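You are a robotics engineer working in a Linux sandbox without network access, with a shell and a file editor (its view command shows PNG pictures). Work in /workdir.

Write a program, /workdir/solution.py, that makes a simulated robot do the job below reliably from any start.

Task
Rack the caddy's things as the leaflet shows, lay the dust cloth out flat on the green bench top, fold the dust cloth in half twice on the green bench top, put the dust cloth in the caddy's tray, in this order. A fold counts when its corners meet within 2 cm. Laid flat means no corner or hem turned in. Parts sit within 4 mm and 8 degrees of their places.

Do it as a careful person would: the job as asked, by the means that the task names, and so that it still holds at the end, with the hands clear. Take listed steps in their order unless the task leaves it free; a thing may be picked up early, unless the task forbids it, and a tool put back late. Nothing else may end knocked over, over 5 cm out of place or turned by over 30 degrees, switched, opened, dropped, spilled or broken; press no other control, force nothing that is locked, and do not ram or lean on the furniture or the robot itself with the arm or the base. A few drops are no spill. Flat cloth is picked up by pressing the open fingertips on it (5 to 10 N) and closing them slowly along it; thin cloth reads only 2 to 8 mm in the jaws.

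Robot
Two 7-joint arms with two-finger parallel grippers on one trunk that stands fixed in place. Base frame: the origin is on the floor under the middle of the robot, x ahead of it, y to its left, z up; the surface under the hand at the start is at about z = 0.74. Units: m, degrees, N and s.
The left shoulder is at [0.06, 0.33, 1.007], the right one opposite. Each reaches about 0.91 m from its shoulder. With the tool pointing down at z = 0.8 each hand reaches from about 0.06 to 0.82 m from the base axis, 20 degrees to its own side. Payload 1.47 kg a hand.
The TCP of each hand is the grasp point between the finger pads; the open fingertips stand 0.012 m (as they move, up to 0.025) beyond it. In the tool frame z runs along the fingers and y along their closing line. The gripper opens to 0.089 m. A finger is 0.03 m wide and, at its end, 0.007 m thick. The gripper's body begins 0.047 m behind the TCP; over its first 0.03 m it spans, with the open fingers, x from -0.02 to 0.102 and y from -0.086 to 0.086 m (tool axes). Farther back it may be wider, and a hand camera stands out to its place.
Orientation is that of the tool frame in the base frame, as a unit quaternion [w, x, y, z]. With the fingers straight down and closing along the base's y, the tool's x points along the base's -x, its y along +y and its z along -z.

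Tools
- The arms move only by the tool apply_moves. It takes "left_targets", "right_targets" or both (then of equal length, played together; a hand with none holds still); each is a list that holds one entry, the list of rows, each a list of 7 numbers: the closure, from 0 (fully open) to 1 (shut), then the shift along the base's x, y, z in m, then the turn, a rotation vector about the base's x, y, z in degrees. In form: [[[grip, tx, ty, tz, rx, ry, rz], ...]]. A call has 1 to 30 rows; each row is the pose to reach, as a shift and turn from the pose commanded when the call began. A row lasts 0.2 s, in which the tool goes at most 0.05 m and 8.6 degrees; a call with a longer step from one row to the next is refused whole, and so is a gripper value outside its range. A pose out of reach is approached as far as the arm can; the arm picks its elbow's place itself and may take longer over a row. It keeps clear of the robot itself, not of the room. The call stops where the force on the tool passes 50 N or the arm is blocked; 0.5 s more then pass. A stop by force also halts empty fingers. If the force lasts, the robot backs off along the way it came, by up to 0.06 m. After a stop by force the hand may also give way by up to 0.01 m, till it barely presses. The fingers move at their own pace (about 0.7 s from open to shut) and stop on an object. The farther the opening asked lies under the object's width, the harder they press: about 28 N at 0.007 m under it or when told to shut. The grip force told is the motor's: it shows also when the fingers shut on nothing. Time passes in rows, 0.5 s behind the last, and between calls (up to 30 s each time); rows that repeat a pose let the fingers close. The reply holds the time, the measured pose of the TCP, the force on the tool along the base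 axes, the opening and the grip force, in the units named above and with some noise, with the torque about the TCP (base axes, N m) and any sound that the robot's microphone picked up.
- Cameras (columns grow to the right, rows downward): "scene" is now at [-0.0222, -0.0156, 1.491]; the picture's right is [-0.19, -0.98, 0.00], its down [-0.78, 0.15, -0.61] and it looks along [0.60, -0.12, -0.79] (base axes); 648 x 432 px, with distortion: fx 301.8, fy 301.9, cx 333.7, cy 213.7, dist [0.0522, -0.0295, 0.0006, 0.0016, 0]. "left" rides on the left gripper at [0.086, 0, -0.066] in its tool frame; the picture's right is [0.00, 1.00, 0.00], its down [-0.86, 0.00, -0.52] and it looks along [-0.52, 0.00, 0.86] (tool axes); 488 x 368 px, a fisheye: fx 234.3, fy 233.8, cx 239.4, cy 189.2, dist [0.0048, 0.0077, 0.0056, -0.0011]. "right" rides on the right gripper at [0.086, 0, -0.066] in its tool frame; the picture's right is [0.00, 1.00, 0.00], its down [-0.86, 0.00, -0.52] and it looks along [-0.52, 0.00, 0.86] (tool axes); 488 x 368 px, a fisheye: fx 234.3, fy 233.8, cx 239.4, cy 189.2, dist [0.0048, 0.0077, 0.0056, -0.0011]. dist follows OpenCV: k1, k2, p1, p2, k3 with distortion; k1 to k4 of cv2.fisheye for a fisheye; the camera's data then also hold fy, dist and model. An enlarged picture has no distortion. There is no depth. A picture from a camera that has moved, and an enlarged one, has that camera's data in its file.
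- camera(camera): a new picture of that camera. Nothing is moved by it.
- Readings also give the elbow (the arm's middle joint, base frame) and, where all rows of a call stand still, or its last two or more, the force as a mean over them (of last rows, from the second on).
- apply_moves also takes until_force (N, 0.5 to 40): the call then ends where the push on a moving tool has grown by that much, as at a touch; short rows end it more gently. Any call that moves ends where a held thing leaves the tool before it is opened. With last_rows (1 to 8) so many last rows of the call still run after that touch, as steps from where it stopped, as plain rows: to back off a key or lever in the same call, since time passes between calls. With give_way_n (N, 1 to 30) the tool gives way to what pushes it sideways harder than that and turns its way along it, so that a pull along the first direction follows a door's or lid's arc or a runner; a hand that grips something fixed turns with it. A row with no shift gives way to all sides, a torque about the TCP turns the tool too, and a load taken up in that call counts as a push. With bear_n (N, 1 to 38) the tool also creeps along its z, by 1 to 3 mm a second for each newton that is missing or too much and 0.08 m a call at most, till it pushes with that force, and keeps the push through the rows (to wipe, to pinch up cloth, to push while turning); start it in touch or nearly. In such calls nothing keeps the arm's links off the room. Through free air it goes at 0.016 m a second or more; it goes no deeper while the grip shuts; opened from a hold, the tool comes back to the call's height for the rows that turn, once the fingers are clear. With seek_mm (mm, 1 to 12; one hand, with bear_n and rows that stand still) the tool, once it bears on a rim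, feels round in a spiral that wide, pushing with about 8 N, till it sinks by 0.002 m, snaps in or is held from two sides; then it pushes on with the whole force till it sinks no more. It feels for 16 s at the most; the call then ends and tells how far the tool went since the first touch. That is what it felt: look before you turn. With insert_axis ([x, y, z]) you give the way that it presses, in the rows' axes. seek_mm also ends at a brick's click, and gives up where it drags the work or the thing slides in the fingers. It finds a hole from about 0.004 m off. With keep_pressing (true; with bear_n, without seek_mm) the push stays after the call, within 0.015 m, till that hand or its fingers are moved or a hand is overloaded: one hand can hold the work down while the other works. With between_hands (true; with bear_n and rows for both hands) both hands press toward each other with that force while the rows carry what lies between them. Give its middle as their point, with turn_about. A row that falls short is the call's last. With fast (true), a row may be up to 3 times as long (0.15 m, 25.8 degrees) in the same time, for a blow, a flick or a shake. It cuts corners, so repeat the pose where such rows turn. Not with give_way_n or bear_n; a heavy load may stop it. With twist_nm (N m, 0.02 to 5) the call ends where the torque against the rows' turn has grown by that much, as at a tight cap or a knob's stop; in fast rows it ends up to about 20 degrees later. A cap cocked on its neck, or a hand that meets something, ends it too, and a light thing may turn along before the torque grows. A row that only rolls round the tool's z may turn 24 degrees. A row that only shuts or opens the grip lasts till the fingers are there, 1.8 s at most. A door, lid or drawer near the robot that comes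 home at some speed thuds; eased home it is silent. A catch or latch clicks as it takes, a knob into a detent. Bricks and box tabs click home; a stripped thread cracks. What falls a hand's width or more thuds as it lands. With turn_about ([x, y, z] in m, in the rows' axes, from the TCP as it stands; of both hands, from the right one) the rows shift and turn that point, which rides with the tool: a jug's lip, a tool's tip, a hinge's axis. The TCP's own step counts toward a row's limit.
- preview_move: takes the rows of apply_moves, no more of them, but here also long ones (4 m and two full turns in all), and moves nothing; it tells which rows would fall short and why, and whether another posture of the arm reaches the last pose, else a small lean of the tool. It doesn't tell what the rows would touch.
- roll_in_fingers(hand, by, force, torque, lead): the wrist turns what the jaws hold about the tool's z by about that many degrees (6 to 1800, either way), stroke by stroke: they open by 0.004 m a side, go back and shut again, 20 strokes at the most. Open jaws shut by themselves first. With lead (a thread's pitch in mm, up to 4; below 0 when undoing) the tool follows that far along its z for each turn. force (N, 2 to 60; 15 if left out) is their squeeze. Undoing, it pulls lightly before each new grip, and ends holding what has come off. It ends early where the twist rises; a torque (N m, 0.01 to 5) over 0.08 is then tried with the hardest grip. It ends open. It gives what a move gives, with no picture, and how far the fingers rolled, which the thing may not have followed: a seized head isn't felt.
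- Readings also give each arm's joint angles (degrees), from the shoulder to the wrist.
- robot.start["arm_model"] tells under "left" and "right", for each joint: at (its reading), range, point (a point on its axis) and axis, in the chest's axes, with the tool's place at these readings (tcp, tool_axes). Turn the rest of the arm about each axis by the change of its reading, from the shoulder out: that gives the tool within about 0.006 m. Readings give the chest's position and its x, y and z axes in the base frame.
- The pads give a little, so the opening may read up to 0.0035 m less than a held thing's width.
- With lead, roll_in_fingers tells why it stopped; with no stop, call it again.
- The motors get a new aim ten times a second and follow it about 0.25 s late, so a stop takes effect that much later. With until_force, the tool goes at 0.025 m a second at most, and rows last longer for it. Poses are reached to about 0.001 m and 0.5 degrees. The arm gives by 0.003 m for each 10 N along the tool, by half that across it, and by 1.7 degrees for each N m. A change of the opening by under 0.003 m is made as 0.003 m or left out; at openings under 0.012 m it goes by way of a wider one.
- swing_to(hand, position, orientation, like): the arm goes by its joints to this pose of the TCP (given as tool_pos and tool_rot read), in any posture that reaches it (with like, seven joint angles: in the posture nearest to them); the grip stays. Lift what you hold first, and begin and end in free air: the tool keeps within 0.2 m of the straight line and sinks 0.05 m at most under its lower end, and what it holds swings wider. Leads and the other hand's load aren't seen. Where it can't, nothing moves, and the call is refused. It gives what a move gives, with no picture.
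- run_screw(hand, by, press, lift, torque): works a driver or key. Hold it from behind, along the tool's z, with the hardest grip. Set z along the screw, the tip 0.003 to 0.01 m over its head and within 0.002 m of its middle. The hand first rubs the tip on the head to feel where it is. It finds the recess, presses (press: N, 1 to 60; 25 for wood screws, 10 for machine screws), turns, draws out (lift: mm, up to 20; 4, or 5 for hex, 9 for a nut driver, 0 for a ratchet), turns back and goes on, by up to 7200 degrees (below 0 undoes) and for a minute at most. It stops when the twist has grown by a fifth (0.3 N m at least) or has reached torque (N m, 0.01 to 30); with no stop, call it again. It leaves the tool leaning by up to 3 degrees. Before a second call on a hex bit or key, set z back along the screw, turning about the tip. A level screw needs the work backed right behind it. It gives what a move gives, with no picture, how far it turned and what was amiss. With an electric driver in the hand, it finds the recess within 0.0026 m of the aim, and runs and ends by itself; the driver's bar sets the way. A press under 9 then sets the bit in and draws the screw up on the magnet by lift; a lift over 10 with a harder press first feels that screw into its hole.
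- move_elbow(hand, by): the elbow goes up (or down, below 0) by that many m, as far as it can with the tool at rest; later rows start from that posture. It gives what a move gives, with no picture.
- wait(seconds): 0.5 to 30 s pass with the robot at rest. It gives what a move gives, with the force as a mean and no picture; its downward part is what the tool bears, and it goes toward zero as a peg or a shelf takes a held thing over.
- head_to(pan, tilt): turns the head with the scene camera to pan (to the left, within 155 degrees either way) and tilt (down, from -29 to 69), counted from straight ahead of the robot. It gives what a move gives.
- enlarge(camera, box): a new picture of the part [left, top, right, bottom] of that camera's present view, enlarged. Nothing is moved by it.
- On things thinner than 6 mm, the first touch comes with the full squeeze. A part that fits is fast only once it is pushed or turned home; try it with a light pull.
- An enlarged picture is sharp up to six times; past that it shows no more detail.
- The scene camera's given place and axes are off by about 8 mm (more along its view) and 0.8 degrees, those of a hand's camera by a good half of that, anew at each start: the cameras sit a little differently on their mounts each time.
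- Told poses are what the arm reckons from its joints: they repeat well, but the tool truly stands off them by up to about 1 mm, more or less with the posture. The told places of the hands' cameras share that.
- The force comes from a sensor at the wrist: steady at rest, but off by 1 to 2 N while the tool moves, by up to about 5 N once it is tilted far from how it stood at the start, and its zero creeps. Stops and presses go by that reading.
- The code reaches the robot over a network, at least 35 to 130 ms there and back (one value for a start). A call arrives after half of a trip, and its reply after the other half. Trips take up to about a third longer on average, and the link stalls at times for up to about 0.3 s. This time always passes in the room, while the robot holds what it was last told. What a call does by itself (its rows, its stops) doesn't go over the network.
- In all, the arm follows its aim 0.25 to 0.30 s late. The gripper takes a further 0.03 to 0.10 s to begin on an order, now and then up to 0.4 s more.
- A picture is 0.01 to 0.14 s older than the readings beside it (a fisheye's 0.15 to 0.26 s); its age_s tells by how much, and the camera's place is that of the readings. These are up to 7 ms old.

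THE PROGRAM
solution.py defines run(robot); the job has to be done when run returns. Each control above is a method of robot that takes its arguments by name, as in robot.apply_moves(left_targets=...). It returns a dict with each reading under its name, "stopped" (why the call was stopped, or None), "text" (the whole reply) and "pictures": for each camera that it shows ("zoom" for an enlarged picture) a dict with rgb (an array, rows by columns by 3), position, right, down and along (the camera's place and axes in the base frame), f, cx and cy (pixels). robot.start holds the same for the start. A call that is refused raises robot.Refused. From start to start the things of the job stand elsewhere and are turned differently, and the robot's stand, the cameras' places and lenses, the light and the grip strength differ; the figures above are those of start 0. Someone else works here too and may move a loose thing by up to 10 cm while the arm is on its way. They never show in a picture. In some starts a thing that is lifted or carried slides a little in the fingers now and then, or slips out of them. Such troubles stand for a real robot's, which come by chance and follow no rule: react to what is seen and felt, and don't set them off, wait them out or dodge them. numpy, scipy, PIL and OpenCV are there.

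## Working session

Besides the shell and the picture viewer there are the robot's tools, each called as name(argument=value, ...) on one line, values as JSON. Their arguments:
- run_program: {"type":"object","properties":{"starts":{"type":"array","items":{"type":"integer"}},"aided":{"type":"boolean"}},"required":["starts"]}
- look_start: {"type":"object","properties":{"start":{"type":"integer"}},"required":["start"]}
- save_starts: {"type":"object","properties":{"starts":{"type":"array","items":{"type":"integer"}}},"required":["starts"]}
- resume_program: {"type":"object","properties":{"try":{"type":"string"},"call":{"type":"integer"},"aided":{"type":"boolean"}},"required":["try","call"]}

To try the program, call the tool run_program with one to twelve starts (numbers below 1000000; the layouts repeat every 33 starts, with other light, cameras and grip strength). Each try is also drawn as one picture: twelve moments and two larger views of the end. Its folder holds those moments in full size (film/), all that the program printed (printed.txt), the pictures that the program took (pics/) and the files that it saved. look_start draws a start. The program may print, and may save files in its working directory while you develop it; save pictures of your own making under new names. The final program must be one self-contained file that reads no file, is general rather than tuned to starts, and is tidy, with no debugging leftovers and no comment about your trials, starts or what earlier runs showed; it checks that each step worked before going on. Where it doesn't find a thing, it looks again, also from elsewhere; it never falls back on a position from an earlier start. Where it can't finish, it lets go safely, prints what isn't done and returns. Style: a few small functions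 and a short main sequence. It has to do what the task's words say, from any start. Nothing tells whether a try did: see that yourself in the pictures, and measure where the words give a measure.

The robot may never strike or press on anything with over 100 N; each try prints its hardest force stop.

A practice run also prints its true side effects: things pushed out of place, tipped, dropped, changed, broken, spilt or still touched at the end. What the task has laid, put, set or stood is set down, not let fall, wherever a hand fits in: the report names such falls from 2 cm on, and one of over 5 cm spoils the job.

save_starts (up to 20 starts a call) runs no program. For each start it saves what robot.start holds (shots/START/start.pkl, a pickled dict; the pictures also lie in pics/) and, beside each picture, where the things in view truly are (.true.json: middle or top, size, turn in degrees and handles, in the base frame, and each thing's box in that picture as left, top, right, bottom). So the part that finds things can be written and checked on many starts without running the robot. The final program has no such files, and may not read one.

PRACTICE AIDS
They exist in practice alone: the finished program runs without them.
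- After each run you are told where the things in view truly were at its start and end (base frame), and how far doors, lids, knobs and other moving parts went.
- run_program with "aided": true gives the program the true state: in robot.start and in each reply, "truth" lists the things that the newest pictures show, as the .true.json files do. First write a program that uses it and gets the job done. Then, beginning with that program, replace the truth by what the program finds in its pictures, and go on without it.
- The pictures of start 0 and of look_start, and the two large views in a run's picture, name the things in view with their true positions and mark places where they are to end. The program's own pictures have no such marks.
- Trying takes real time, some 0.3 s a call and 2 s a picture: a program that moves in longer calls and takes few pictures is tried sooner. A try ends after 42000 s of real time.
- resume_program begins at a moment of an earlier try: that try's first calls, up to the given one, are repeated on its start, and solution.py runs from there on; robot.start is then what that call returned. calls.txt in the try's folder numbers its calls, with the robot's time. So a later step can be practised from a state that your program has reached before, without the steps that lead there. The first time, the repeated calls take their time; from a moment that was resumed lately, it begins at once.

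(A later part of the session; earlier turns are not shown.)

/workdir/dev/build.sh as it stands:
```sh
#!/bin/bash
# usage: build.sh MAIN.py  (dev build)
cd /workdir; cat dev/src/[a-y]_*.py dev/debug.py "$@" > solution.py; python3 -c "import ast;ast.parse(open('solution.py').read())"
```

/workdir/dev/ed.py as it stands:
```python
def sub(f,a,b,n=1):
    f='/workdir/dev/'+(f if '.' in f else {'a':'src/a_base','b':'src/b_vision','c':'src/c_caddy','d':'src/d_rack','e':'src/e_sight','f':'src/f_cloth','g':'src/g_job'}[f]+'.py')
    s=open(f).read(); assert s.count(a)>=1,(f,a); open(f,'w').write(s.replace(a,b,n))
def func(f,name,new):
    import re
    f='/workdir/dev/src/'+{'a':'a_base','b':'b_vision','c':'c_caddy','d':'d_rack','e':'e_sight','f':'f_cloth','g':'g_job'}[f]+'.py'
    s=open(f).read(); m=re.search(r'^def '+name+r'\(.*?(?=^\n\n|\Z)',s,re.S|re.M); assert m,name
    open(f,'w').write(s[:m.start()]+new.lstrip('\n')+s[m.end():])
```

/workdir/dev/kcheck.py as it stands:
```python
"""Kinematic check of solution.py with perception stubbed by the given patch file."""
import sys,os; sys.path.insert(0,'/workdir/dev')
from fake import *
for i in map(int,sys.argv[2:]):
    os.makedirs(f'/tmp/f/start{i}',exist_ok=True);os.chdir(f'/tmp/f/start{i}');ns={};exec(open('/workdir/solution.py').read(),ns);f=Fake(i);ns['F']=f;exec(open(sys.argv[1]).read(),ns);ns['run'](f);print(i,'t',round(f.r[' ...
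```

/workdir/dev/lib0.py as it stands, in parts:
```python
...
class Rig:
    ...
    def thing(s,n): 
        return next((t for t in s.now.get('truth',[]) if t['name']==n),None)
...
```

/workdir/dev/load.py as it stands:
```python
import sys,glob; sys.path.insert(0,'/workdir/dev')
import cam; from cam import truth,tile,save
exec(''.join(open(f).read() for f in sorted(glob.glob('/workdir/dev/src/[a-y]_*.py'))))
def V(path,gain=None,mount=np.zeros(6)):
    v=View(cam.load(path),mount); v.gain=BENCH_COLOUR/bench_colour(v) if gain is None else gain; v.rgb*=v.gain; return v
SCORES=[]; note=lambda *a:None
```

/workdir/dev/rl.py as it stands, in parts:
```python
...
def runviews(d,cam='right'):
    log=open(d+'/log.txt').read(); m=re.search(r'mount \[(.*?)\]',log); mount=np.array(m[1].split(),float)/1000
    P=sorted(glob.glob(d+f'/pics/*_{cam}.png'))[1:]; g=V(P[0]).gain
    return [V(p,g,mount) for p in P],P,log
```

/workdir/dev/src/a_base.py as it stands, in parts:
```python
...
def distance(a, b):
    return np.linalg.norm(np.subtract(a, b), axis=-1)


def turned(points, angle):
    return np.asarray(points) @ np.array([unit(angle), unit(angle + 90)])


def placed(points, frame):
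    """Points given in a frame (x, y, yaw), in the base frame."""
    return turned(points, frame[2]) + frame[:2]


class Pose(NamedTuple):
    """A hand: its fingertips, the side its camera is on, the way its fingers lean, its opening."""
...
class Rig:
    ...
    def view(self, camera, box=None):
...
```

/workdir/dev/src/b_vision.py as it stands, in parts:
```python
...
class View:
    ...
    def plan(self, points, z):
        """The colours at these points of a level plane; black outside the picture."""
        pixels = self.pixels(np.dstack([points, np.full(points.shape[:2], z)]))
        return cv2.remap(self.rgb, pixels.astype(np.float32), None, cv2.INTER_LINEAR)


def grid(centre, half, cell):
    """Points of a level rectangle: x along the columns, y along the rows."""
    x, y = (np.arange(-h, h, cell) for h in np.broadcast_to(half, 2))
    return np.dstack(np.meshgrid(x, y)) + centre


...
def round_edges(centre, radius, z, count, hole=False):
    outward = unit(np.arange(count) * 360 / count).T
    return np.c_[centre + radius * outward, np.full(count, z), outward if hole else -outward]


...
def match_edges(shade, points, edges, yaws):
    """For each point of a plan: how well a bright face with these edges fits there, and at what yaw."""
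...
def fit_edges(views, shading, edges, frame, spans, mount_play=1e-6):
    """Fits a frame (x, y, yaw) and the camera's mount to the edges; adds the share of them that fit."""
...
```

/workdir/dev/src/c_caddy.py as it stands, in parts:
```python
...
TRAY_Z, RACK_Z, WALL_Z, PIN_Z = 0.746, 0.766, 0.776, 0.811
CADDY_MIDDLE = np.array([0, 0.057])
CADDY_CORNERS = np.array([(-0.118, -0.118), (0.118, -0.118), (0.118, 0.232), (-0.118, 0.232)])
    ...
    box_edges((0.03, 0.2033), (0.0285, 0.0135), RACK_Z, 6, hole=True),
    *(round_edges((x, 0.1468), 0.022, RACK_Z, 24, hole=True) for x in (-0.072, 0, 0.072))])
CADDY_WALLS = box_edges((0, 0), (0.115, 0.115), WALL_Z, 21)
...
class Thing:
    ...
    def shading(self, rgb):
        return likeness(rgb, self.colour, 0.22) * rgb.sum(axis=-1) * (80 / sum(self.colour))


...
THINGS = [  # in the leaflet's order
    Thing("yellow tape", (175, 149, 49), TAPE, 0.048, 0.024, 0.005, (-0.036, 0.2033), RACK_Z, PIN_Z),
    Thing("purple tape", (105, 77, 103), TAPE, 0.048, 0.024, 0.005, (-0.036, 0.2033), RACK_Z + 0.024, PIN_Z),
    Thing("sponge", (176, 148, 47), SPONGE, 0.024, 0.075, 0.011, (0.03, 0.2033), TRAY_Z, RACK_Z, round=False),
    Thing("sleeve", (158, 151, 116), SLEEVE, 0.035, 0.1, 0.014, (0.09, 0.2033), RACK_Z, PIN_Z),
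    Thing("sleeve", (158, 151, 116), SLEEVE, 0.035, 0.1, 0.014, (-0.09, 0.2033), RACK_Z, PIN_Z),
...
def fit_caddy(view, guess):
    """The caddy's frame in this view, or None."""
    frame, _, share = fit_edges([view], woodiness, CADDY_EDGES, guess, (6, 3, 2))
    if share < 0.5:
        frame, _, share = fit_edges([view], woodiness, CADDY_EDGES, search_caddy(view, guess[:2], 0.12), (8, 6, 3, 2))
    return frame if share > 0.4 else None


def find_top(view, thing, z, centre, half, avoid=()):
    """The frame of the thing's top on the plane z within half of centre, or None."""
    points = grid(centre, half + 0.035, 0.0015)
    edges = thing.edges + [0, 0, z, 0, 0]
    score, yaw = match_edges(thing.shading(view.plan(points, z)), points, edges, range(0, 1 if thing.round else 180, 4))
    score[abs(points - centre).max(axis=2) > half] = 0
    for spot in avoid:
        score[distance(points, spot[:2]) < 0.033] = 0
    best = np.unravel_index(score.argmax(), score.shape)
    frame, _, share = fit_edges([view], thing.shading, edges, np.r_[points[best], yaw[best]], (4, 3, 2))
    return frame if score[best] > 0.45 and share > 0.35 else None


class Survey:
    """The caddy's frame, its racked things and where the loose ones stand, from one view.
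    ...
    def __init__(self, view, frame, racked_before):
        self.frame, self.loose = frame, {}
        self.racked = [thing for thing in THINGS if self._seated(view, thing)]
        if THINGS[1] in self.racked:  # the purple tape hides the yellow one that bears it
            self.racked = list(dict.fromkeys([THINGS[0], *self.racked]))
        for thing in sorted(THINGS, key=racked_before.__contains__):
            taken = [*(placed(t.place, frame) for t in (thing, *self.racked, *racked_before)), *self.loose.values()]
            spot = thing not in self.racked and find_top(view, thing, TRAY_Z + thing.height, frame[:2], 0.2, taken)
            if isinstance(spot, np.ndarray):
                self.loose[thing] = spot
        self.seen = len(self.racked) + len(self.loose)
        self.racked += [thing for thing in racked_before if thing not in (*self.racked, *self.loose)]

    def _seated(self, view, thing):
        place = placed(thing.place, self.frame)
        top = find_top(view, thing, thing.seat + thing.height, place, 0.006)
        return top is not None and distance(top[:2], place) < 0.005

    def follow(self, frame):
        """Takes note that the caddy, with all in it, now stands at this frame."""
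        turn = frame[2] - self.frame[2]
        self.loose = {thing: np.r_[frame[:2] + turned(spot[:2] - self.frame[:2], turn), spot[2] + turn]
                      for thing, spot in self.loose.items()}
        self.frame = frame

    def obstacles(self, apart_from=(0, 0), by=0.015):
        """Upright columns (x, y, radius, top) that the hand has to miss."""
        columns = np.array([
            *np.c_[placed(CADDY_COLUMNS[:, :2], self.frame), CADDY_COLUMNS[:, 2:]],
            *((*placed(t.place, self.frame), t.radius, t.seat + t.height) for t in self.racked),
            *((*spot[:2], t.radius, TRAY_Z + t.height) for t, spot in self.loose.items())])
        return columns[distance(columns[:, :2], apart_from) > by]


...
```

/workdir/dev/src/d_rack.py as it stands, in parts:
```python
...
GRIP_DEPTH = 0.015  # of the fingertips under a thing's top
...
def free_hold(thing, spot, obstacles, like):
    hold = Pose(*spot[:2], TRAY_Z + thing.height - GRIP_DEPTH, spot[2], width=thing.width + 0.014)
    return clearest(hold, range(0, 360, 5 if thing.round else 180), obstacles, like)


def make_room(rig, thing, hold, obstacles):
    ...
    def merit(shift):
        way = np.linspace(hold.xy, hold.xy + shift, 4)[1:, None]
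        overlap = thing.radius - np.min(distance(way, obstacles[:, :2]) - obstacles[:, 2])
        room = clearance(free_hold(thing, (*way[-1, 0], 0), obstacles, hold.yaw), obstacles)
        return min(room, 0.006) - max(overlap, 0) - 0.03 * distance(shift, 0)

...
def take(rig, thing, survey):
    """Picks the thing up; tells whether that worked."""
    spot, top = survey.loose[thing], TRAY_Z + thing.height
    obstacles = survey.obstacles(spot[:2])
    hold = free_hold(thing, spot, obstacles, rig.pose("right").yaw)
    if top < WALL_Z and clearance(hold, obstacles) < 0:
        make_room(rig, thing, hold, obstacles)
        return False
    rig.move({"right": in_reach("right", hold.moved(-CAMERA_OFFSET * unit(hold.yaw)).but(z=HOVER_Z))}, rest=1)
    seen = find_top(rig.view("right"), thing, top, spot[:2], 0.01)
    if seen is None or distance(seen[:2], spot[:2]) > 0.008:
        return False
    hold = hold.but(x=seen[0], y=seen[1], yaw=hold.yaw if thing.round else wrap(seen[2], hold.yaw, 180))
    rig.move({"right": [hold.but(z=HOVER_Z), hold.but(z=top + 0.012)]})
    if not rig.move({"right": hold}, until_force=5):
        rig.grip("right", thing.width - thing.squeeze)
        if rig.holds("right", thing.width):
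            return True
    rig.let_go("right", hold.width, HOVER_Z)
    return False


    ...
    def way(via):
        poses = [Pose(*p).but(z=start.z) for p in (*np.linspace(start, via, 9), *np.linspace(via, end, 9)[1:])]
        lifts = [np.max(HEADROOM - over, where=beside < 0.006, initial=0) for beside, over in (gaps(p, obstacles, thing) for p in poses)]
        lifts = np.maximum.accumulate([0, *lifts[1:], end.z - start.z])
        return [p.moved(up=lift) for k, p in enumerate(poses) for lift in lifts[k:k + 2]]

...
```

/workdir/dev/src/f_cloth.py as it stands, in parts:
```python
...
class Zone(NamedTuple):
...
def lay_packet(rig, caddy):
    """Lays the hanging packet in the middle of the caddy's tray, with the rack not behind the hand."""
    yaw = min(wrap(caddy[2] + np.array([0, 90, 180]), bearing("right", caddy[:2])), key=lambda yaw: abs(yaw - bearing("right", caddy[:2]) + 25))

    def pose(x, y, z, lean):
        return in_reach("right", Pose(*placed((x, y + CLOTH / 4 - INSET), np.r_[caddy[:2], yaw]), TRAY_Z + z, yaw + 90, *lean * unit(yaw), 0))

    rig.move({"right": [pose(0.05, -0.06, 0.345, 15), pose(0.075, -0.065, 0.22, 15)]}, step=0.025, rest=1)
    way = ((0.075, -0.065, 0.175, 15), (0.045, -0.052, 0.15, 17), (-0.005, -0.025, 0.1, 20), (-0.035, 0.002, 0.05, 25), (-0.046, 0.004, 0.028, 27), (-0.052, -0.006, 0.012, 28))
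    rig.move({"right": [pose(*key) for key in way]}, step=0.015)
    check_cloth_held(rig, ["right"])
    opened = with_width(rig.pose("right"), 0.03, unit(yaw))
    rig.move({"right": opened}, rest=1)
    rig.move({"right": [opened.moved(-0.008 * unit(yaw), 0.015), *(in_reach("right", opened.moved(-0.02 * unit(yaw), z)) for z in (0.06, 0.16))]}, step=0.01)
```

```bash
cd /workdir; cat dev/st8.py dev/br.py dev/rl.py dev/dr.py; ls runs | tail -15; ls runs/031_start2 runs/031_start2/pics | head -60
```

```text
"""st8.py RUNS: corner offsets (c0,c2,c3 from c1) on the bench, at the edge and in the tray, in the packet's frame"""
import sys,glob,re,json,numpy as np
def load(runs):
    R=[]
    for run in runs:
      for d in sorted(glob.glob(f'/workdir/runs/{run}_start*'),key=lambda d:(open(d+'/log.txt').readline(),d)):
        L=open(d+'/log.txt').read().split('\n')
        if 'FOLD2' not in L: continue
        g=lambda l:np.array(json.loads(re.search(r'true (\[\[.*?\]\])',l)[1]),float)
        last=lambda tag:g([l for l in L[:L.index(tag)] if ' true [[' in l][-1]) if tag in L else None
        r=dict(s=run+'/'+d.split('start')[1],v=L[0][8:],F=last('FOLD2'),P=last('PUSHED'))
        b=[k for k,l in enumerate(L) if l.startswith('strip')][0]; r['S']=g([l for l in L[b:] if ' true [[' in l][0])
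        for tag in('INTRAY','HOME'):
            l=[l for l in L if l.startswith(tag)]
            if l and any(x.startswith('INTRAY') for x in L):
                C=g(l[0])
                for k in range(4):
                    if C[1,0]<0<C[1,1]: break
                    C=np.c_[-C[:,1],C[:,0],C[:,2]]
                r[tag[0]]=C
        R.append(r)
    return R
sp=lambda C:max(np.linalg.norm(a-b) for a in C for b in C)
f=lambda v:'%d,%d'%tuple(np.round(v[:2]))
rel=lambda C:f'{f(C[0]-C[1])} {f(C[2]-C[1])} {f(C[3]-C[2])} ={sp(C):.0f}'
if __name__=='__main__':
    R=load(sys.argv[1].split(','))
    for r in R: print(r['s'],r['v'],'S',f(r['S'][0]-r['S'][1]),f(r['S'][3]-r['S'][2]),'F',f(r['F'][1]-r['S'][1]),':',rel(r['F']),*(['| I',f(r['I'][1]),':',rel(r['I']),'z',r['I'][:,2].astype(int),'H%.0f'%sp(r['H'])] if 'H' in r else []))
    for v in sorted({r['v'] for r in R}):
      for k in 'FPIH':
        A=np.array([np.r_[(C[0]-C[1])[:2],(C[2]-C[1])[:2],(C[3]-C[2])[:2],sp(C)] for r in R if r['v']==v and (C:=r.get(k)) is not None])
        if len(A) and k in 'FI': print(v,k,len(A),A.mean(0).round(1),A.std(0).round(1))
"""br.py RUN [starts] [v]: one-glance log of whole runs"""
import sys,glob,re,json,numpy as np
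run=sys.argv[1]; sel=sys.argv[2].split(',') if len(sys.argv)>2 and sys.argv[2] else None; verbose=len(sys.argv)>3
def rel(l):
    C=np.array(json.loads(re.search(r'true (\[\[.*?\]\])',l)[1])); sp=max(np.linalg.norm(a-b) for a in C for b in C)
    f=lambda v:f'{v[0]},{v[1]}'+(f',z{v[2]}' if abs(v[2])>9 else '')
    if sp>300 and np.linalg.norm(C[0]-C[1])<100: return f'[{f(C[1])} {f(C[0]-C[1])} | {f(C[2])} {f(C[3]-C[2])}]'
    if sp>300: return 'flat'
    return f'[{f(C[1])}: {f(C[0]-C[1])} {f(C[2]-C[1])} {f(C[3]-C[1])}]={sp:.0f}'
for d in sorted(glob.glob(f'/workdir/runs/{run}_start*'),key=lambda d:(open(d+'/log.txt').readline(),d)):
    s=d.split('start')[1]
    if sel and s not in sel: continue
    L=open(d+'/log.txt').read().split('\n'); out=[f'== {s}({int(s)%33}) '+(L[0][8:] if L[0].startswith('VAR') else '')]; last=''; seen=''; stage=''
    takes=sum(l.startswith('take') for l in L); out.append(f'take{takes}')
    for l in L:
        if re.match(r'(Stopped|FAILED|PUT BACK|LOST|NOT WHERE|STOPPED|Traceback|NOTE)',l): out.append('!'+re.sub(r'STOPPED ','',l)[:70]) if 'left the tool' not in l else out.append('~') if out[-1]!='~' else 0
        elif l.startswith('nudged'): out.append('nudged')
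        elif l.startswith('taut'): out.append('lay')
        elif l.startswith('seen'): seen=l; out.append('d'+l.split('dent ')[1]) if not stage else 0
        elif l.startswith('strip'): stage='strip'; out.append('\n  strip '+re.sub(r'[ .]+',' ',l.split('size')[1]).replace('corners','').replace('[ ','[').replace(' ]',']').strip())
        elif l.startswith('drag '): out.append('drag'+str(np.array(re.findall(r'-?[\d.]+',l),float).round().astype(int)))
        elif l.startswith('lay yaw'): out.append('lay%d/%d/%d'%tuple(map(float,re.findall(r'-?[\d.]+',l))))
        elif re.match(r'  peek',l):
            if stage=='strip': out.append(rel(l)); stage='fold'
            elif verbose: out.append('p'+rel(l))
        elif re.match(r'  hem true',l) and verbose: out.append('h'+rel(l))
        elif re.match(r'   ?true',l): last=l
        elif l in('FOLD2','EVEN','PUSHED'): out.append(('\n  ' if l=='FOLD2' else '')+l[0]+(rel(last) if last else '')+' '+re.sub(r'[ .]+',' ',re.search(r'size \[(.*?)\]',seen)[1]).strip().replace(' ','x'))
        elif re.match('INTRAY|HOME',l): out.append(l[0]+(rel(l) if l[0]=='I' else '='+l.split()[-1])+' o'+re.search(r'open 0(\S+)',l)[1])
    print(*out)
from load import *
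import re,json
np.set_printoptions(suppress=True,precision=4,linewidth=200)

def runviews(d,cam='right'):
    log=open(d+'/log.txt').read(); m=re.search(r'mount \[(.*?)\]',log); mount=np.array(m[1].split(),float)/1000
    P=sorted(glob.glob(d+f'/pics/*_{cam}.png'))[1:]; g=V(P[0]).gain
    return [V(p,g,mount) for p in P],P,log
import sys,glob,re
for d in sorted(glob.glob(f'/workdir/runs/{sys.argv[1]}_start*')):
    L=open(d+'/log.txt').read().split('\n'); out=[d.split('start')[1]+':']; prev=None; want=False
    for l in L:
        if l.startswith('DROP'): m=re.match(r'DROP (.*) (\d+) of (\d+) foot (\S+)',l); out.append(f'[{m[1][:3]} {int(m[2])/int(m[3]):.1f} h{m[4]}]'); want=True
        elif 'cerr' in l:
            now=l.split('items ')[1].split()
            P=lambda s:tuple(map(int,re.search(r'\((.*),(.*)\)',s).groups()))
            if want and prev:
                out+=[n for n in now if min(abs(P(n)[0]-P(p)[0])+abs(P(n)[1]-P(p)[1])+50*(('T' in n)!=('T' in p)) for p in prev if p[:2]==n[:2] or 0)>6] if len(now)==len(prev) else ['?%d'%len(now)]
                want=False
            if len(now)==8: prev=now
        elif re.match('NOTE|PUT BACK|RACKED|Stopped',l): out.append('!'+l[:46].split('. Not')[0].split(' t=')[0].replace('Stopped, because ',''))
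        elif l.startswith('take') and 'False' in l: out.append('x')
    print(*out[:45])
030_start58
030_start71
030_start73
031_start1
031_start10
031_start12
031_start16
031_start2
031_start3
031_start4
031_start6
031_start60
031_start71
031_start73
031_start9
runs/031_start2:
calls.txt
film
film.png
log.txt
pics
printed.txt
solution.py

runs/031_start2/pics:
000_left.json
000_left.png
000_right.json
000_right.png
000_scene.json
000_scene.png
005_scene.json
005_scene.png
009_right.json
009_right.png
011_right.json
011_right.png
014_right.json
014_right.png
018_right.json
018_right.png
019_scene.json
019_scene.png
021_right.json
021_right.png
031_right.json
031_right.png
034_right.json
034_right.png
041_right.json
041_right.png
045_right.json
045_right.png
048_right.json
048_right.png
055_right.json
055_right.png
063_right.json
063_right.png
066_right.json
066_right.png
073_right.json
073_right.png
081_right.json
081_right.png
084_right.json
084_right.png
091_right.json
091_right.png
097_right.json
097_right.png
099_right.json
099_right.png
105_right.json
105_right.png
```

```bash
cd /workdir; dev/py st8.py 028,029 2>&1 | tail -50; dev/py br.py 028 | cut -c1-220 | grep '==' ; dev/py br.py 029 | cut -c1-220| grep '=='; dev/py dr.py 031 | cut -c1-400; cat dev/load.py
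```

```text
028/15 0 S 3,11 0,3 F -2,0 : 3,10 -2,-5 6,5 =18 | I -79,73 : 1,13 1,2 1,3 =13 z [11  8 10 15] H13
028/17 0 S 3,11 -1,2 F -5,-3 : 2,11 -2,2 6,9 =13 | I -82,71 : 1,9 0,7 4,7 =15 z [1 3 2 4] H15
028/22 0 S 0,9 2,3 F -3,1 : 0,10 -3,6 10,-1 =10 | I -76,78 : -5,6 -3,5 5,-8 =13 z [1 3 4 7] H12
028/24 0 S 3,7 1,0 F -3,-2 : 2,7 -5,-4 7,10 =14 | I -79,69 : 0,10 -3,4 3,12 =16 z [1 4 5 1] H17
028/27 0 S 4,8 3,4 F -2,-1 : 3,9 -3,1 10,5 =13 | I -108,71 : -3,7 6,12 9,6 =23 z [4 5 3 4] H23
028/30 0 S 4,10 2,3 F 3,9 : 5,10 -9,-10 9,7 =25 | I -75,73 : 1,7 -7,-6 6,6 =19 z [ 1  6 12 11] H19
028/31 0 S 2,10 1,3 F -1,4 : 2,9 -8,-4 4,-4 =19 | I -73,73 : 0,11 -7,-2 2,-9 =24 z [1 3 5 8] H23
028/70 0 S 0,8 3,1 F -5,-1 : 0,8 0,2 10,9 =16 | I -80,70 : -1,7 4,5 7,9 =18 z [1 3 3 6] H20
029/58 A0 S 2,11 4,3 F -4,2 : 2,11 -1,5 11,7 =16 | I -81,72 : 1,9 1,10 8,6 =18 z [1 3 2 5] H19
029/73 A0 S 1,9 2,1 F -1,9 : 2,9 -2,-9 8,6 =21 | I -106,77 : -1,9 0,-3 4,7 =13 z [1 3 5 6] H13
029/64 A1 S 3,14 3,4 F 0,2 : 3,14 -1,7 10,4 =15 | I -90,68 : 5,15 0,8 6,10 =19 z [1 3 5 4] H17
029/75 A1 S 1,8 0,2 F 0,1 : 1,8 -5,-4 8,6 =15 | I -91,76 : -3,6 -2,0 23,11 =26 z [1 3 4 8] H25
029/84 A1 S 3,10 1,4 F 4,8 : 4,10 -10,-8 5,0 =23 | I -88,70 : -1,9 -6,-5 3,0 =17 z [ 1  4  7 11] H16
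029/63 B0 S 1,10 2,5 F -2,6 : 2,9 -1,8 7,-2 =9 | I -80,74 : -1,7 -1,13 2,-5 =13 z [1 3 1 6] H12
029/74 B0 S 2,8 3,4 F -4,2 : 3,8 -3,-6 7,5 =18 | I -77,75 : 4,9 -1,0 5,5 =11 z [ 8 11 12 15] H11
029/79 B0 S 1,10 2,1 F -3,0 : 3,9 -2,-2 8,3 =15 | I -79,73 : 0,11 0,3 5,3 =11 z [1 3 3 6] H12
029/21 B1 S 2,7 3,-3 F -2,3 : 1,7 -2,-4 10,6 =12 | I -92,77 : -1,7 -1,4 11,2 =12 z [1 3 4 6] H13
029/71 B1 S 1,9 -2,2 F 0,5 : 1,9 -2,2 2,1 =9 | I -93,70 : -1,12 0,7 1,-1 =12 z [1 3 4 6] H12
029/76 B1 S 3,8 -1,3 F -3,2 : 3,9 -2,-5 6,5 =16 | I -93,77 : 0,8 0,-1 5,6 =11 z [ 1  3  4 10] H10
0 F 8 [ 2.1  9.2 -4.  -1.5  7.8  5.  15.9] [1.5 1.2 2.9 4.8 2.2 4.7 4.2]
0 I 8 [-0.8  8.8 -1.1  3.4  4.6  3.2 17.6] [2.  2.3 4.5 5.1 2.5 7.2 3.9]
A0 F 2 [ 2.  10.  -1.5 -2.   9.5  6.5 18.5] [0.  1.  0.5 7.  1.5 0.5 2.1]
A0 I 2 [ 0.   9.   0.5  3.5  6.   6.5 15.6] [1.  0.  0.5 6.5 2.  0.5 2.9]
A1 F 3 [ 2.7 10.7 -5.3 -1.7  7.7  3.3 17.5] [1.2 2.5 3.7 6.3 2.1 2.5 3.9]
A1 I 3 [ 0.3 10.  -2.7  1.  10.7  7.  20.7] [3.4 3.7 2.5 5.4 8.8 5.  3.7]
B0 F 3 [ 2.7  8.7 -2.   0.   7.3  2.  14.2] [0.5 0.5 0.8 5.9 0.5 2.9 3.6]
B0 I 3 [ 1.   9.  -0.7  5.3  4.   1.  11.8] [2.2 1.6 0.5 5.6 1.4 4.3 1. ]
B1 F 3 [ 1.7  8.3 -2.  -2.3  6.   4.  12.6] [0.9 0.9 0.  3.1 3.3 2.2 2.9]
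B1 I 3 [-0.7  9.  -0.3  3.3  5.7  2.3 11.7] [0.5 2.2 0.5 3.3 4.1 2.9 0.7]
== 15(15) 0 take8 lay d85 d14 
== 17(17) 0 take10 ~ !LOST t=40.3 r:[0.619, -0.2197, 0.8384] [-20.0, 0.0, 0.0] F[0.0, 0.0, 0 ~ !LOST t=115.2 r:[0.6863, -0.2273, 0.8913] [-5.0, 0.0, 0.0] F[-0.2, 0.1, lay d87 d13 d12 
== 21(21) 0 take8 lay d81 d14 
== 22(22) 0 take8 ~ lay d77 d12 
== 24(24) 0 take8 lay d79 d12 
== 25(25) 0 take8 ~ !NOTE set down !NOTE set down !NOTE set down !FAILED in spread_cloth the cloth would not lie flat !Stopped, because the cloth would not lie flat. Not done: lay the cloth !NOTE set down H=316 o.43
== 27(27) 0 take8 lay d83 d11 
== 30(30) 0 take8 lay d78 d11 
== 31(31) 0 take8 lay d83 d12 
== 46(13) 0 take8 !NOTE set down !NOTE set down !NOTE set down !FAILED in spread_cloth the cloth would not lie flat !Stopped, because the cloth would not lie flat. Not done: lay the cloth !NOTE set down H=315 o.43
== 51(18) 0 take8 !FAILED in pinch the fingers felt nothing under them !NOTE set down !FAILED in pinch the fingers felt nothing under them !NOTE set down lay d246 !NOTE set down !FAILED in spread_cloth the cloth would no
== 70(4) 0 take8 lay d88 d13 
== 58(25) A0 take8 ~ nudged lay d80 d11 
== 60(27) A0 take16 ~ !LOST t=44.5 r:[0.5101, -0.5256, 0.8379] [16.0, 0.0, -0.0] F[0.5, 0.0,  !FAILED in rack_things not all things could be racked !Stopped, because not all things could be racked. Not done: rack the th 
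== 73(7) A0 take9 ~ !LOST t=128.6 r:[0.4511, -0.5636, 0.9137] [9.0, 0.0, 0.0] F[0.0, -0.2,  lay d81 d12 
== 64(31) A1 take8 lay d83 d13 
== 75(9) A1 take8 lay d79 d11 
== 84(18) A1 take8 lay d81 d11 
== 63(30) B0 take8 lay d87 d13 
== 74(8) B0 take8 lay d83 d13 
== 79(13) B0 take8 lay d100 d14 d13 
== 21(21) B1 take9 !PUT BACK t=148.9 r:[0.6909, -0.4535, 0.8248] [-58.0, 0.0, -0.0] F[0.1, lay d83 d15 
== 71(5) B1 take14 ~ !LOST t=147.5 r:[0.4915, -0.2826, 0.9144] [69.0, 0.0, -0.0] F[-0.7, -0. ~ !LOST t=164.5 r:[0.4915, -0.2833, 0.9134] [69.0, 0.0, -0.0] F[-0.7, 0.1 ~ !LOST t=181.6 r:[0.4917, -0.2832, 0.9141] [68.0, 0.
== 76(10) B1 take8 lay d83 d12 
1: [yel 0.8 h74] ye(-73,146)T103z29 !the yellow tape was not found !NOTE set down
10: [pur 0.8 h74] pu(-53,144) !NOTE WRONG purple tape 0.0154 !NOTE made room x !NOTE WRONG purple tape 0.015 !NOTE made room x !NOTE WRONG purple tape 0.0064 !NOTE made room x !NOTE made room x !NOTE WRONG purple tape 0.007 !NOTE made room x !NOTE WRONG purple tape 0.006 !NOTE made room x !NOTE made room x !NOTE made room x !NOTE made room x !NOTE WRONG purple tape 0.0088 !NOTE made room x !NOTE W
12: [yel 1.0 h83] ye(-37,202) [pur 1.0 h118] pu(-38,128)T161z39 !NOTE WRONG purple tape 0.0176 !NOTE made room x !NOTE WRONG purple tape 0.0162 !NOTE made room x !NOTE made room x !NOTE made room x [spo 0.6 h55] sa(-51,26) [sle 0.4 h16] ro(77,92) [blu 0.2 h15] bl(49,-5) [red 0.9 h48] re(69,151)T54z32 !the red pot was not found. No !NOTE set down
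16: [yel 0.8 h74] ye(-67,148)T52z30 !the yellow tape was not found !NOTE set down
2: [yel 0.1 h16] ye(-50,14) [spo 0.3 h16] sa(-36,5) [blu 0.9 h48] bl(-73,150)T54z32 [gre 0.1 h14] gr(-65,-70) !RACKED 354.0
3: [yel 0.2 h38] ye(-51,1) [spo 0.3 h37] sa(-33,32) [sle 0.3 h15] ro(82,85) [sle 0.5 h48] ro(-57,125)T64z45 !NOTE WRONG sleeve 0.0331 x !NOTE WRONG sleeve 0.033 x !NOTE WRONG sleeve 0.0334 x !NOTE WRONG sleeve 0.0328 x !NOTE WRONG sleeve 0.0327 x !NOTE WRONG sleeve 0.0326 x !NOTE WRONG sleeve 0.0323 x !NOTE WRONG sleeve 0.0322 x !NOTE WRONG sleeve 0.0322 x !NOTE WRONG sleeve 0.0326 x !NOTE WRONG s
4: [pur 1.0 h89] pu(-45,132)T164z38 !NOTE WRONG purple tape 0.0147 !NOTE made room x !the purple tape was not found !NOTE set down
6: [yel 0.5 h48] ye(-87,21) !NOTE made room x !NOTE made room x [pur 0.3 h45] pu(-29,29) [spo 0.5 h74] sa(-101,141)T94z38 !the sponge was not found !NOTE set down
60: [yel 0.4 h48] ye(-77,12) !NOTE made room x [pur 0.0 h16] [sle 0.2 h48] ro(19,45)T90z16 !the sleeve was not found !NOTE set down
71: [yel 0.5 h74] ye(-74,12) !NOTE made room x [sle 0.6 h48] ro(35,165)T90z36 !the sleeve was not found !NOTE set down
73: [yel 0.8 h74] ye(-49,152) !NOTE WRONG yellow tape 0.0132 !NOTE made room x !NOTE WRONG yellow tape 0.0097 !NOTE made room x !NOTE WRONG yellow tape 0.0088 !NOTE made room x !NOTE WRONG yellow tape 0.0095 !NOTE made room x !NOTE WRONG yellow tape 0.0098 !NOTE made room x !NOTE WRONG yellow tape 0.01 !NOTE made room x !NOTE WRONG yellow tape 0.0095 !NOTE made room x !NOTE WRONG yellow tape 0.009
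9: [pur 0.1 h15] pu(15,3) [red 0.6 h31] re(54,76) !RACKED 282.9
import sys,glob; sys.path.insert(0,'/workdir/dev')
import cam; from cam import truth,tile,save
exec(''.join(open(f).read() for f in sorted(glob.glob('/workdir/dev/src/[a-y]_*.py'))))
def V(path,gain=None,mount=np.zeros(6)):
    v=View(cam.load(path),mount); v.gain=BENCH_COLOUR/bench_colour(v) if gain is None else gain; v.rgb*=v.gain; return v
SCORES=[]; note=lambda *a:None
```

```bash
cd /workdir; cat dev/nat.py; dev/py nat.py 2>&1 | cut -c1-200 | tail -40; cat dev/lost.py | head -20
```

```text
import sys,glob,re
seen=set()
for d in sorted(glob.glob('/workdir/runs/02[0-9]_start*')+glob.glob('/workdir/runs/01[78]_start*')):
    try: L=open(d+'/log.txt').read().split('\n')
    except: continue
    prev=None; want=False; out=[]; name=''
    for l in L:
        if l.startswith('RACKED'): break
        if l.startswith('take'): name=l.split()[1]
        if l.startswith('LOST'): want=True
        elif 'items ' in l:
            now=re.findall(r'[a-z]{2}\(-?\d+, ?-?\d+\)\S*',l.split('items ')[1]); P=lambda s:tuple(map(int,re.search(r'\((.*),(.*)\)',s).groups()))
            if want and prev:
                out+=[name[:3]+':'+','.join(n for n in now if min([abs(P(n)[0]-P(p)[0])+abs(P(n)[1]-P(p)[1])+50*(('T' in n)!=('T' in p)) for p in prev if p[:2]==n[:2]]+[99])>6)]; want=False
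            if len(now)==8: prev=now
    if out: print(d[14:],*out,'' if any(l.startswith('RACKED') for l in L) else '<-- not racked')
017_start125 pur:pu(43,77)T180,ro(-43,95)T62,ro(84,76) <-- not racked
018_start125 yel:ye(-56,45)T90 <-- not racked
021_start0 gre:gr(-72,-65) 
021_start38 gre:gr(-11,64) 
021_start52 sle:ro(75,86) sle:ro(12,86) <-- not racked
021_start9 sle:ro(70,80) 
023_start28 red:re(-48,71) 
023_start47 spo:sa(-21,-21) blu:bl(15,57) 
023_start52 sle:ro(80,89) 
024_start14 pur:pu(-65,17) 
024_start29 sle: 
024_start44 gre:gr(-57,-37) red:re(-33,75) 
024_start59 blu:bl(-2,73) 
025_start14 yel: 
025_start59 gre:gr(-23,2) 
027_start111 blu:bl(-1,78) 
027_start66 red: 
027_start67 sle:ro(-6,162)T36,sa(30,205)T4 <-- not racked
027_start69 blu:bl(43,-17) 
028_start17 yel:ye(-46,4) spo:sa(-25,12) 
029_start60 yel:ye(-81,16) <-- not racked
029_start71 sle:ro(77,77) sle: sle: sle:ro(-10,83) red:re(28,76) 
029_start73 sle:ro(8,83) 
import sys,glob,re
n=0
for run in sys.argv[1].split(','):
  for d in sorted(glob.glob(f'/workdir/runs/{run}_start*')):
    try: L=open(d+'/log.txt').read().split('\n')
    except: continue
    out=[];name='';k=0
    if any(l.startswith('take') for l in L): n+=1
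    for l in L:
        if l.startswith('RACKED'): break
        if 'left the tool' in l: k+=1
        m=re.match(r'take (.*?) (True|False|ok|\d).*? w(\S+) g(\S+)',l)
        if m:
            name=m[1]+f'(w{float(m[3])*1000:.0f},g{float(m[4]):.0f})'
            if m[2]=='False' or k: out.append(f'{name}:take{m[2]}~{k}')
            k=0
        m=re.match(r'(LOST|PUT BACK|insert ok)',l)
        if m:
            if m[1]!='insert ok' or k: out.append(f'{name}:{m[1]}~{k}')
            k=0
```

```bash
cd /workdir; cat > dev/l.py <<'E'
from rl import *
import sys
def probe(view,thing,frame):
    place=placed(thing.place,frame); z=thing.seat+thing.height
    points = grid(place, 0.006 + 0.035, 0.0015)
    edges = thing.edges + [0, 0, z, 0, 0]
    score, yaw = match_edges(thing.shading(view.plan(points, z)), points, edges, range(0, 1 if thing.round else 180, 4))
    score[abs(points - place).max(axis=2) > 0.006] = 0
    best = np.unravel_index(score.argmax(), score.shape)
    f, _, share = fit_edges([view], thing.shading, edges, np.r_[points[best], yaw[best]], (4, 3, 2))
    return round(float(score[best]),2),round(share,2),round(1000*distance(f[:2],place),1)
for d in sys.argv[1:]:
    Vs,P,log=runviews('/workdir/runs/'+d)
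    fr=np.array(re.findall(r'survey t .*\[(.*)\]',log)[-1].split(),float)
    f=fit_caddy(Vs[-1],fr); print(d,P[-1][-14:],[probe(Vs[-1],t,f) for t in THINGS[1:]])
E
dev/py l.py 031_start2 031_start9 031_start12
```

```text
031_start2 /219_right.png [(0.86, np.float64(1.0), np.float64(2.4)), (0.8, np.float64(1.0), np.float64(2.0)), (0.84, np.float64(1.0), np.float64(0.6)), (0.84, np.float64(1.0), np.float64(0.6)), (0.53, np.float64(0.41), np.float64(4.8)), (0.83, np.float64(1.0), np.float64(3.1)), (0.78, np.float64(1.0), np.float64(1.9))]
031_start9 /187_right.png [(0.85, np.float64(0.9), np.float64(0.7)), (0.83, np.float64(1.0), np.float64(1.2)), (0.83, np.float64(1.0), np.float64(0.9)), (0.81, np.float64(1.0), np.float64(0.5)), (0.82, np.float64(1.0), np.float64(1.5)), (0.81, np.float64(1.0), np.float64(0.8)), (0.82, np.float64(1.0), np.float64(1.0))]
031_start12 /253_right.png [(0.84, np.float64(0.97), np.float64(1.1)), (0.79, np.float64(0.97), np.float64(1.5)), (0.81, np.float64(1.0), np.float64(0.8)), (0.64, np.float64(0.76), np.float64(1.0)), (0.81, np.float64(1.0), np.float64(1.7)), (0.8, np.float64(1.0), np.float64(1.1)), (0.32, np.float64(0.4), np.float64(4.5))]
```

```bash
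cd /workdir/dev; cat > l.py <<'E'
from ed import *
sub('c','def find_top(view, thing, z, centre, half, avoid=()):\n    """The frame of the thing\'s top on the plane z within half of centre, or None."""',
 'def find_top(view, thing, z, centre, half, avoid=(), least=0.35):\n    """The thing\'s top (x, y, yaw, z) within half of centre, or None unless this share of its edges shows."""')
sub('c','return frame if score[best] > 0.45 and share > 0.35 else None','return np.r_[frame, z] if score[best] > 0.45 and share > least else None')
sub('c','''            taken = [*(placed(t.place, frame) for t in (thing, *self.racked, *racked_before)), *self.loose.values()]
            spot = thing not in self.racked and find_top(view, thing, TRAY_Z + thing.height, frame[:2], 0.2, taken)
            if isinstance(spot, np.ndarray):
                self.loose[thing] = spot
''','''            if thing not in self.racked:
                self._seek(view, thing, [placed(t.place, frame) for t in (thing, *self.racked, *racked_before)])
''')
sub('c','''        top = find_top(view, thing, thing.seat + thing.height, place, 0.006)
        return top is not None and distance(top[:2], place) < 0.005
''','''        top = find_top(view, thing, thing.seat + thing.height, place, 0.006, least=0.55)
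        return top is not None and distance(top[:2], place) < 0.005

    def _seek(self, view, thing, taken):
        """Looks for the thing in the tray and, if it is too wide for the wells, on the rack."""
        middle = placed(CADDY_MIDDLE, self.frame)
        for floor in (TRAY_Z, RACK_Z):
            spot = find_top(view, thing, floor + thing.height, middle, 0.2, [*taken, *self.loose.values()])
            if spot is not None:
                on_rack = thing.radius > WELL and turned(spot[:2] - self.frame[:2], -self.frame[2])[1] > 0.112
                if on_rack == (floor == RACK_Z):
                    self.loose[thing] = spot
                    return
''')
sub('c','spot[2] + turn]','spot[2] + turn, spot[3]]')
sub('c','t.radius, TRAY_Z + t.height) for t, spot','t.radius, spot[3]) for t, spot')
sub('c','CADDY_MIDDLE = ','WELL = 0.022  # its radius\nCADDY_MIDDLE = ')
sub('c','round_edges((x, 0.1468), 0.022,','round_edges((x, 0.1468), WELL,')
sub('d','hold = Pose(*spot[:2], TRAY_Z + thing.height - GRIP_DEPTH, spot[2],','hold = Pose(*spot[:2], spot[3] - GRIP_DEPTH, spot[2],')
sub('d','(*way[-1, 0], 0)','(*way[-1, 0], 0, hold.z + GRIP_DEPTH)')
sub('d','''    spot, top = survey.loose[thing], TRAY_Z + thing.height
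    obstacles = survey.obstacles(spot[:2])''','''    spot = survey.loose[thing]
    top, obstacles = spot[3], survey.obstacles(spot[:2])''')
sub('f','''    way = ((0.075, -0.065, 0.175, 15), (0.045, -0.052, 0.15, 17), (-0.005, -0.025, 0.1, 20), (-0.035, 0.002, 0.05, 25), (-0.046, 0.004, 0.028, 27), (-0.052, -0.006, 0.012, 28))''',
'''    way = ((0.08, -0.065, 0.175, 15), (0.05, -0.052, 0.15, 17), (0, -0.025, 0.1, 20),
           (-0.03, 0.002, 0.05, 25), (-0.041, 0.004, 0.028, 27), (-0.047, -0.006, 0.012, 28))''')
sub('f','pose(0.075, -0.065, 0.22, 15)','pose(0.08, -0.065, 0.22, 15)')
E
python3 l.py; cat > l.py <<'E'
from rl import *
for d in sys.argv[1:]:
    Vs,P,log=runviews('/workdir/runs/'+d)
    fr=np.array(re.findall(r'survey t .*\[(.*)\]',log)[-1].split(),float)
    print(d,re.findall(r'items (.*)',log)[-1])
    for v in Vs[-2:]:
        f=fit_caddy(v,fr)
        if f is None: continue
        s=Survey(v,f,[]); print('   ',[t.name[:2] for t in s.racked],[(t.name[:2],*np.round(turned(p[:2]-f[:2],-f[2])*1000).astype(int).tolist(),float(p[3])) for t,p in s.loose.items()])
E
cd ..; dev/py l.py 031_start2 031_start10 031_start73 031_start12 031_start4 031_start1 031_start16 031_start9
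```

```text
031_start2 bl(-73,150)T54z32 gr(-3,146) pu(-36,205) re(69,149) ro(89,204) ro(-92,204) sa(27,204) ye(-39,204)
    ['ye', 'pu', 'sp', 'sl', 'sl', 'gr'] []
    ['ye', 'pu', 'sp', 'sl', 'sl', 'gr', 're'] []
031_start10 bl(73,-73) gr(-74,-73) pu(-72,147)T20z29 re(-74,71) ro(1,74) ro(74,74) sa(-1,-72) ye(-35,203)
    ['ye'] [('pu', -70, 144, 0.79), ('sp', 0, -72, 0.821), ('sl', 73, 74, 0.846), ('sl', 0, 73, 0.846), ('bl', 74, -73, 0.802), ('gr', -73, -74, 0.802), ('re', -74, 70, 0.802)]
    ['ye'] [('pu', -70, 144, 0.79), ('sp', 0, -72, 0.821), ('sl', 73, 74, 0.846), ('sl', 0, 73, 0.846), ('bl', 74, -73, 0.802), ('gr', -73, -74, 0.802), ('re', -74, 70, 0.802)]
031_start73 bl(73,-72) gr(-73,-72) pu(40,1) re(-72,72) ro(1,74) ro(74,73) sa(-1,-73) ye(-70,147)T39z29
    [] [('pu', 40, 1, 0.77), ('sp', 0, -72, 0.821), ('sl', 0, 74, 0.846), ('sl', 74, 74, 0.846), ('bl', 74, -72, 0.802), ('gr', -73, -73, 0.802), ('re', -73, 71, 0.802)]
    [] [('pu', 40, 0, 0.77), ('sp', 0, -72, 0.821), ('sl', 0, 73, 0.846), ('sl', 73, 73, 0.846), ('bl', 73, -71, 0.802), ('gr', -73, -71, 0.802), ('re', -73, 71, 0.802)]
031_start12 bl(-73,147) gr(-2,148) pu(-39,205)T180z56 re(69,151)T54z32 ro(-92,202) ro(88,204) sa(29,205) ye(-38,203)
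    ['bl', 'gr'] []
    ['ye', 'pu', 'sp', 'sl', 'sl', 'bl', 'gr'] []
031_start4 bl(73,-74) gr(-73,-74) pu(-30,94)T112z27 re(-73,73) ro(5,72) ro(74,73) sa(0,-73) ye(-35,204)
    ['ye'] [('sp', 0, -71, 0.821), ('sl', 73, 74, 0.846), ('sl', 4, 72, 0.846), ('bl', 73, -73, 0.802), ('gr', -73, -73, 0.802), ('re', -73, 73, 0.802)]
    [] [('sp', -1, -74, 0.821), ('sl', 74, 72, 0.846), ('sl', 5, 71, 0.846), ('bl', 73, -72, 0.802), ('gr', -73, -72, 0.802), ('re', -74, 73, 0.802)]
031_start1 bl(74,-72) gr(-72,-74) pu(40,0) re(-74,72) ro(-1,73) ro(73,73) sa(1,-73) ye(-73,146)T103z29
    [] [('pu', 40, -1, 0.77), ('sp', 0, -69, 0.821), ('sl', 0, 72, 0.846), ('sl', 73, 72, 0.846), ('bl', 73, -73, 0.802), ('gr', -73, -74, 0.802), ('re', -73, 72, 0.802)]
    [] [('pu', 40, 0, 0.77), ('sp', 0, -73, 0.821), ('sl', 73, 73, 0.846), ('sl', 0, 73, 0.846), ('bl', 73, -72, 0.802), ('gr', -73, -72, 0.802), ('re', -73, 73, 0.802)]
031_start16 bl(72,-77) gr(-82,-66) pu(36,0) re(-76,73) ro(-2,74) ro(74,72) sa(-3,-71) ye(-67,148)T52z30
    [] [('pu', 37, 0, 0.77), ('sp', -3, -71, 0.821), ('sl', -3, 73, 0.846), ('sl', 74, 73, 0.846), ('bl', 72, -77, 0.802), ('gr', -81, -67, 0.802), ('re', -77, 72, 0.802)]
    [] [('pu', 37, 0, 0.77), ('sp', -3, -71, 0.821), ('sl', -2, 73, 0.846), ('sl', 74, 73, 0.846), ('bl', 72, -75, 0.802), ('gr', -80, -66, 0.802), ('re', -77, 73, 0.802)]
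031_start9 bl(-73,148) gr(-1,148) pu(-38,204) re(71,146) ro(-92,203) ro(88,203) sa(29,205) ye(-36,203)
    ['ye', 'pu', 'sl', 'bl', 'gr'] []
    ['ye', 'pu', 'sp', 'sl', 'sl', 'bl', 'gr', 're'] []
```

```bash
cd /workdir; dev/build.sh /dev/null; cat dev/kc.sh; python3 -m pyflakes solution.py 2>&1 | head
```

```text
#!/bin/bash
cd /workdir/dev; seq 0 32 | xargs -P8 -n1 ./py kcheck.py /workdir/dev/pc.py 2>&1| grep -v "bad 0\|PRESS\|call 7 \|push_back\|VARIANT\|^[A-Z0-9]*$\|^zone\|^foot\|^nudged\|^taut\|^strip\|^RACKED" | cut -c1-110 | sed 's/call [0-9]*//; s/[0-9]* t [0-9]* calls.*/-/' | sort | uniq -c | sort -rn | head -${1:-12}
python3.13: No module named pyflakes
```

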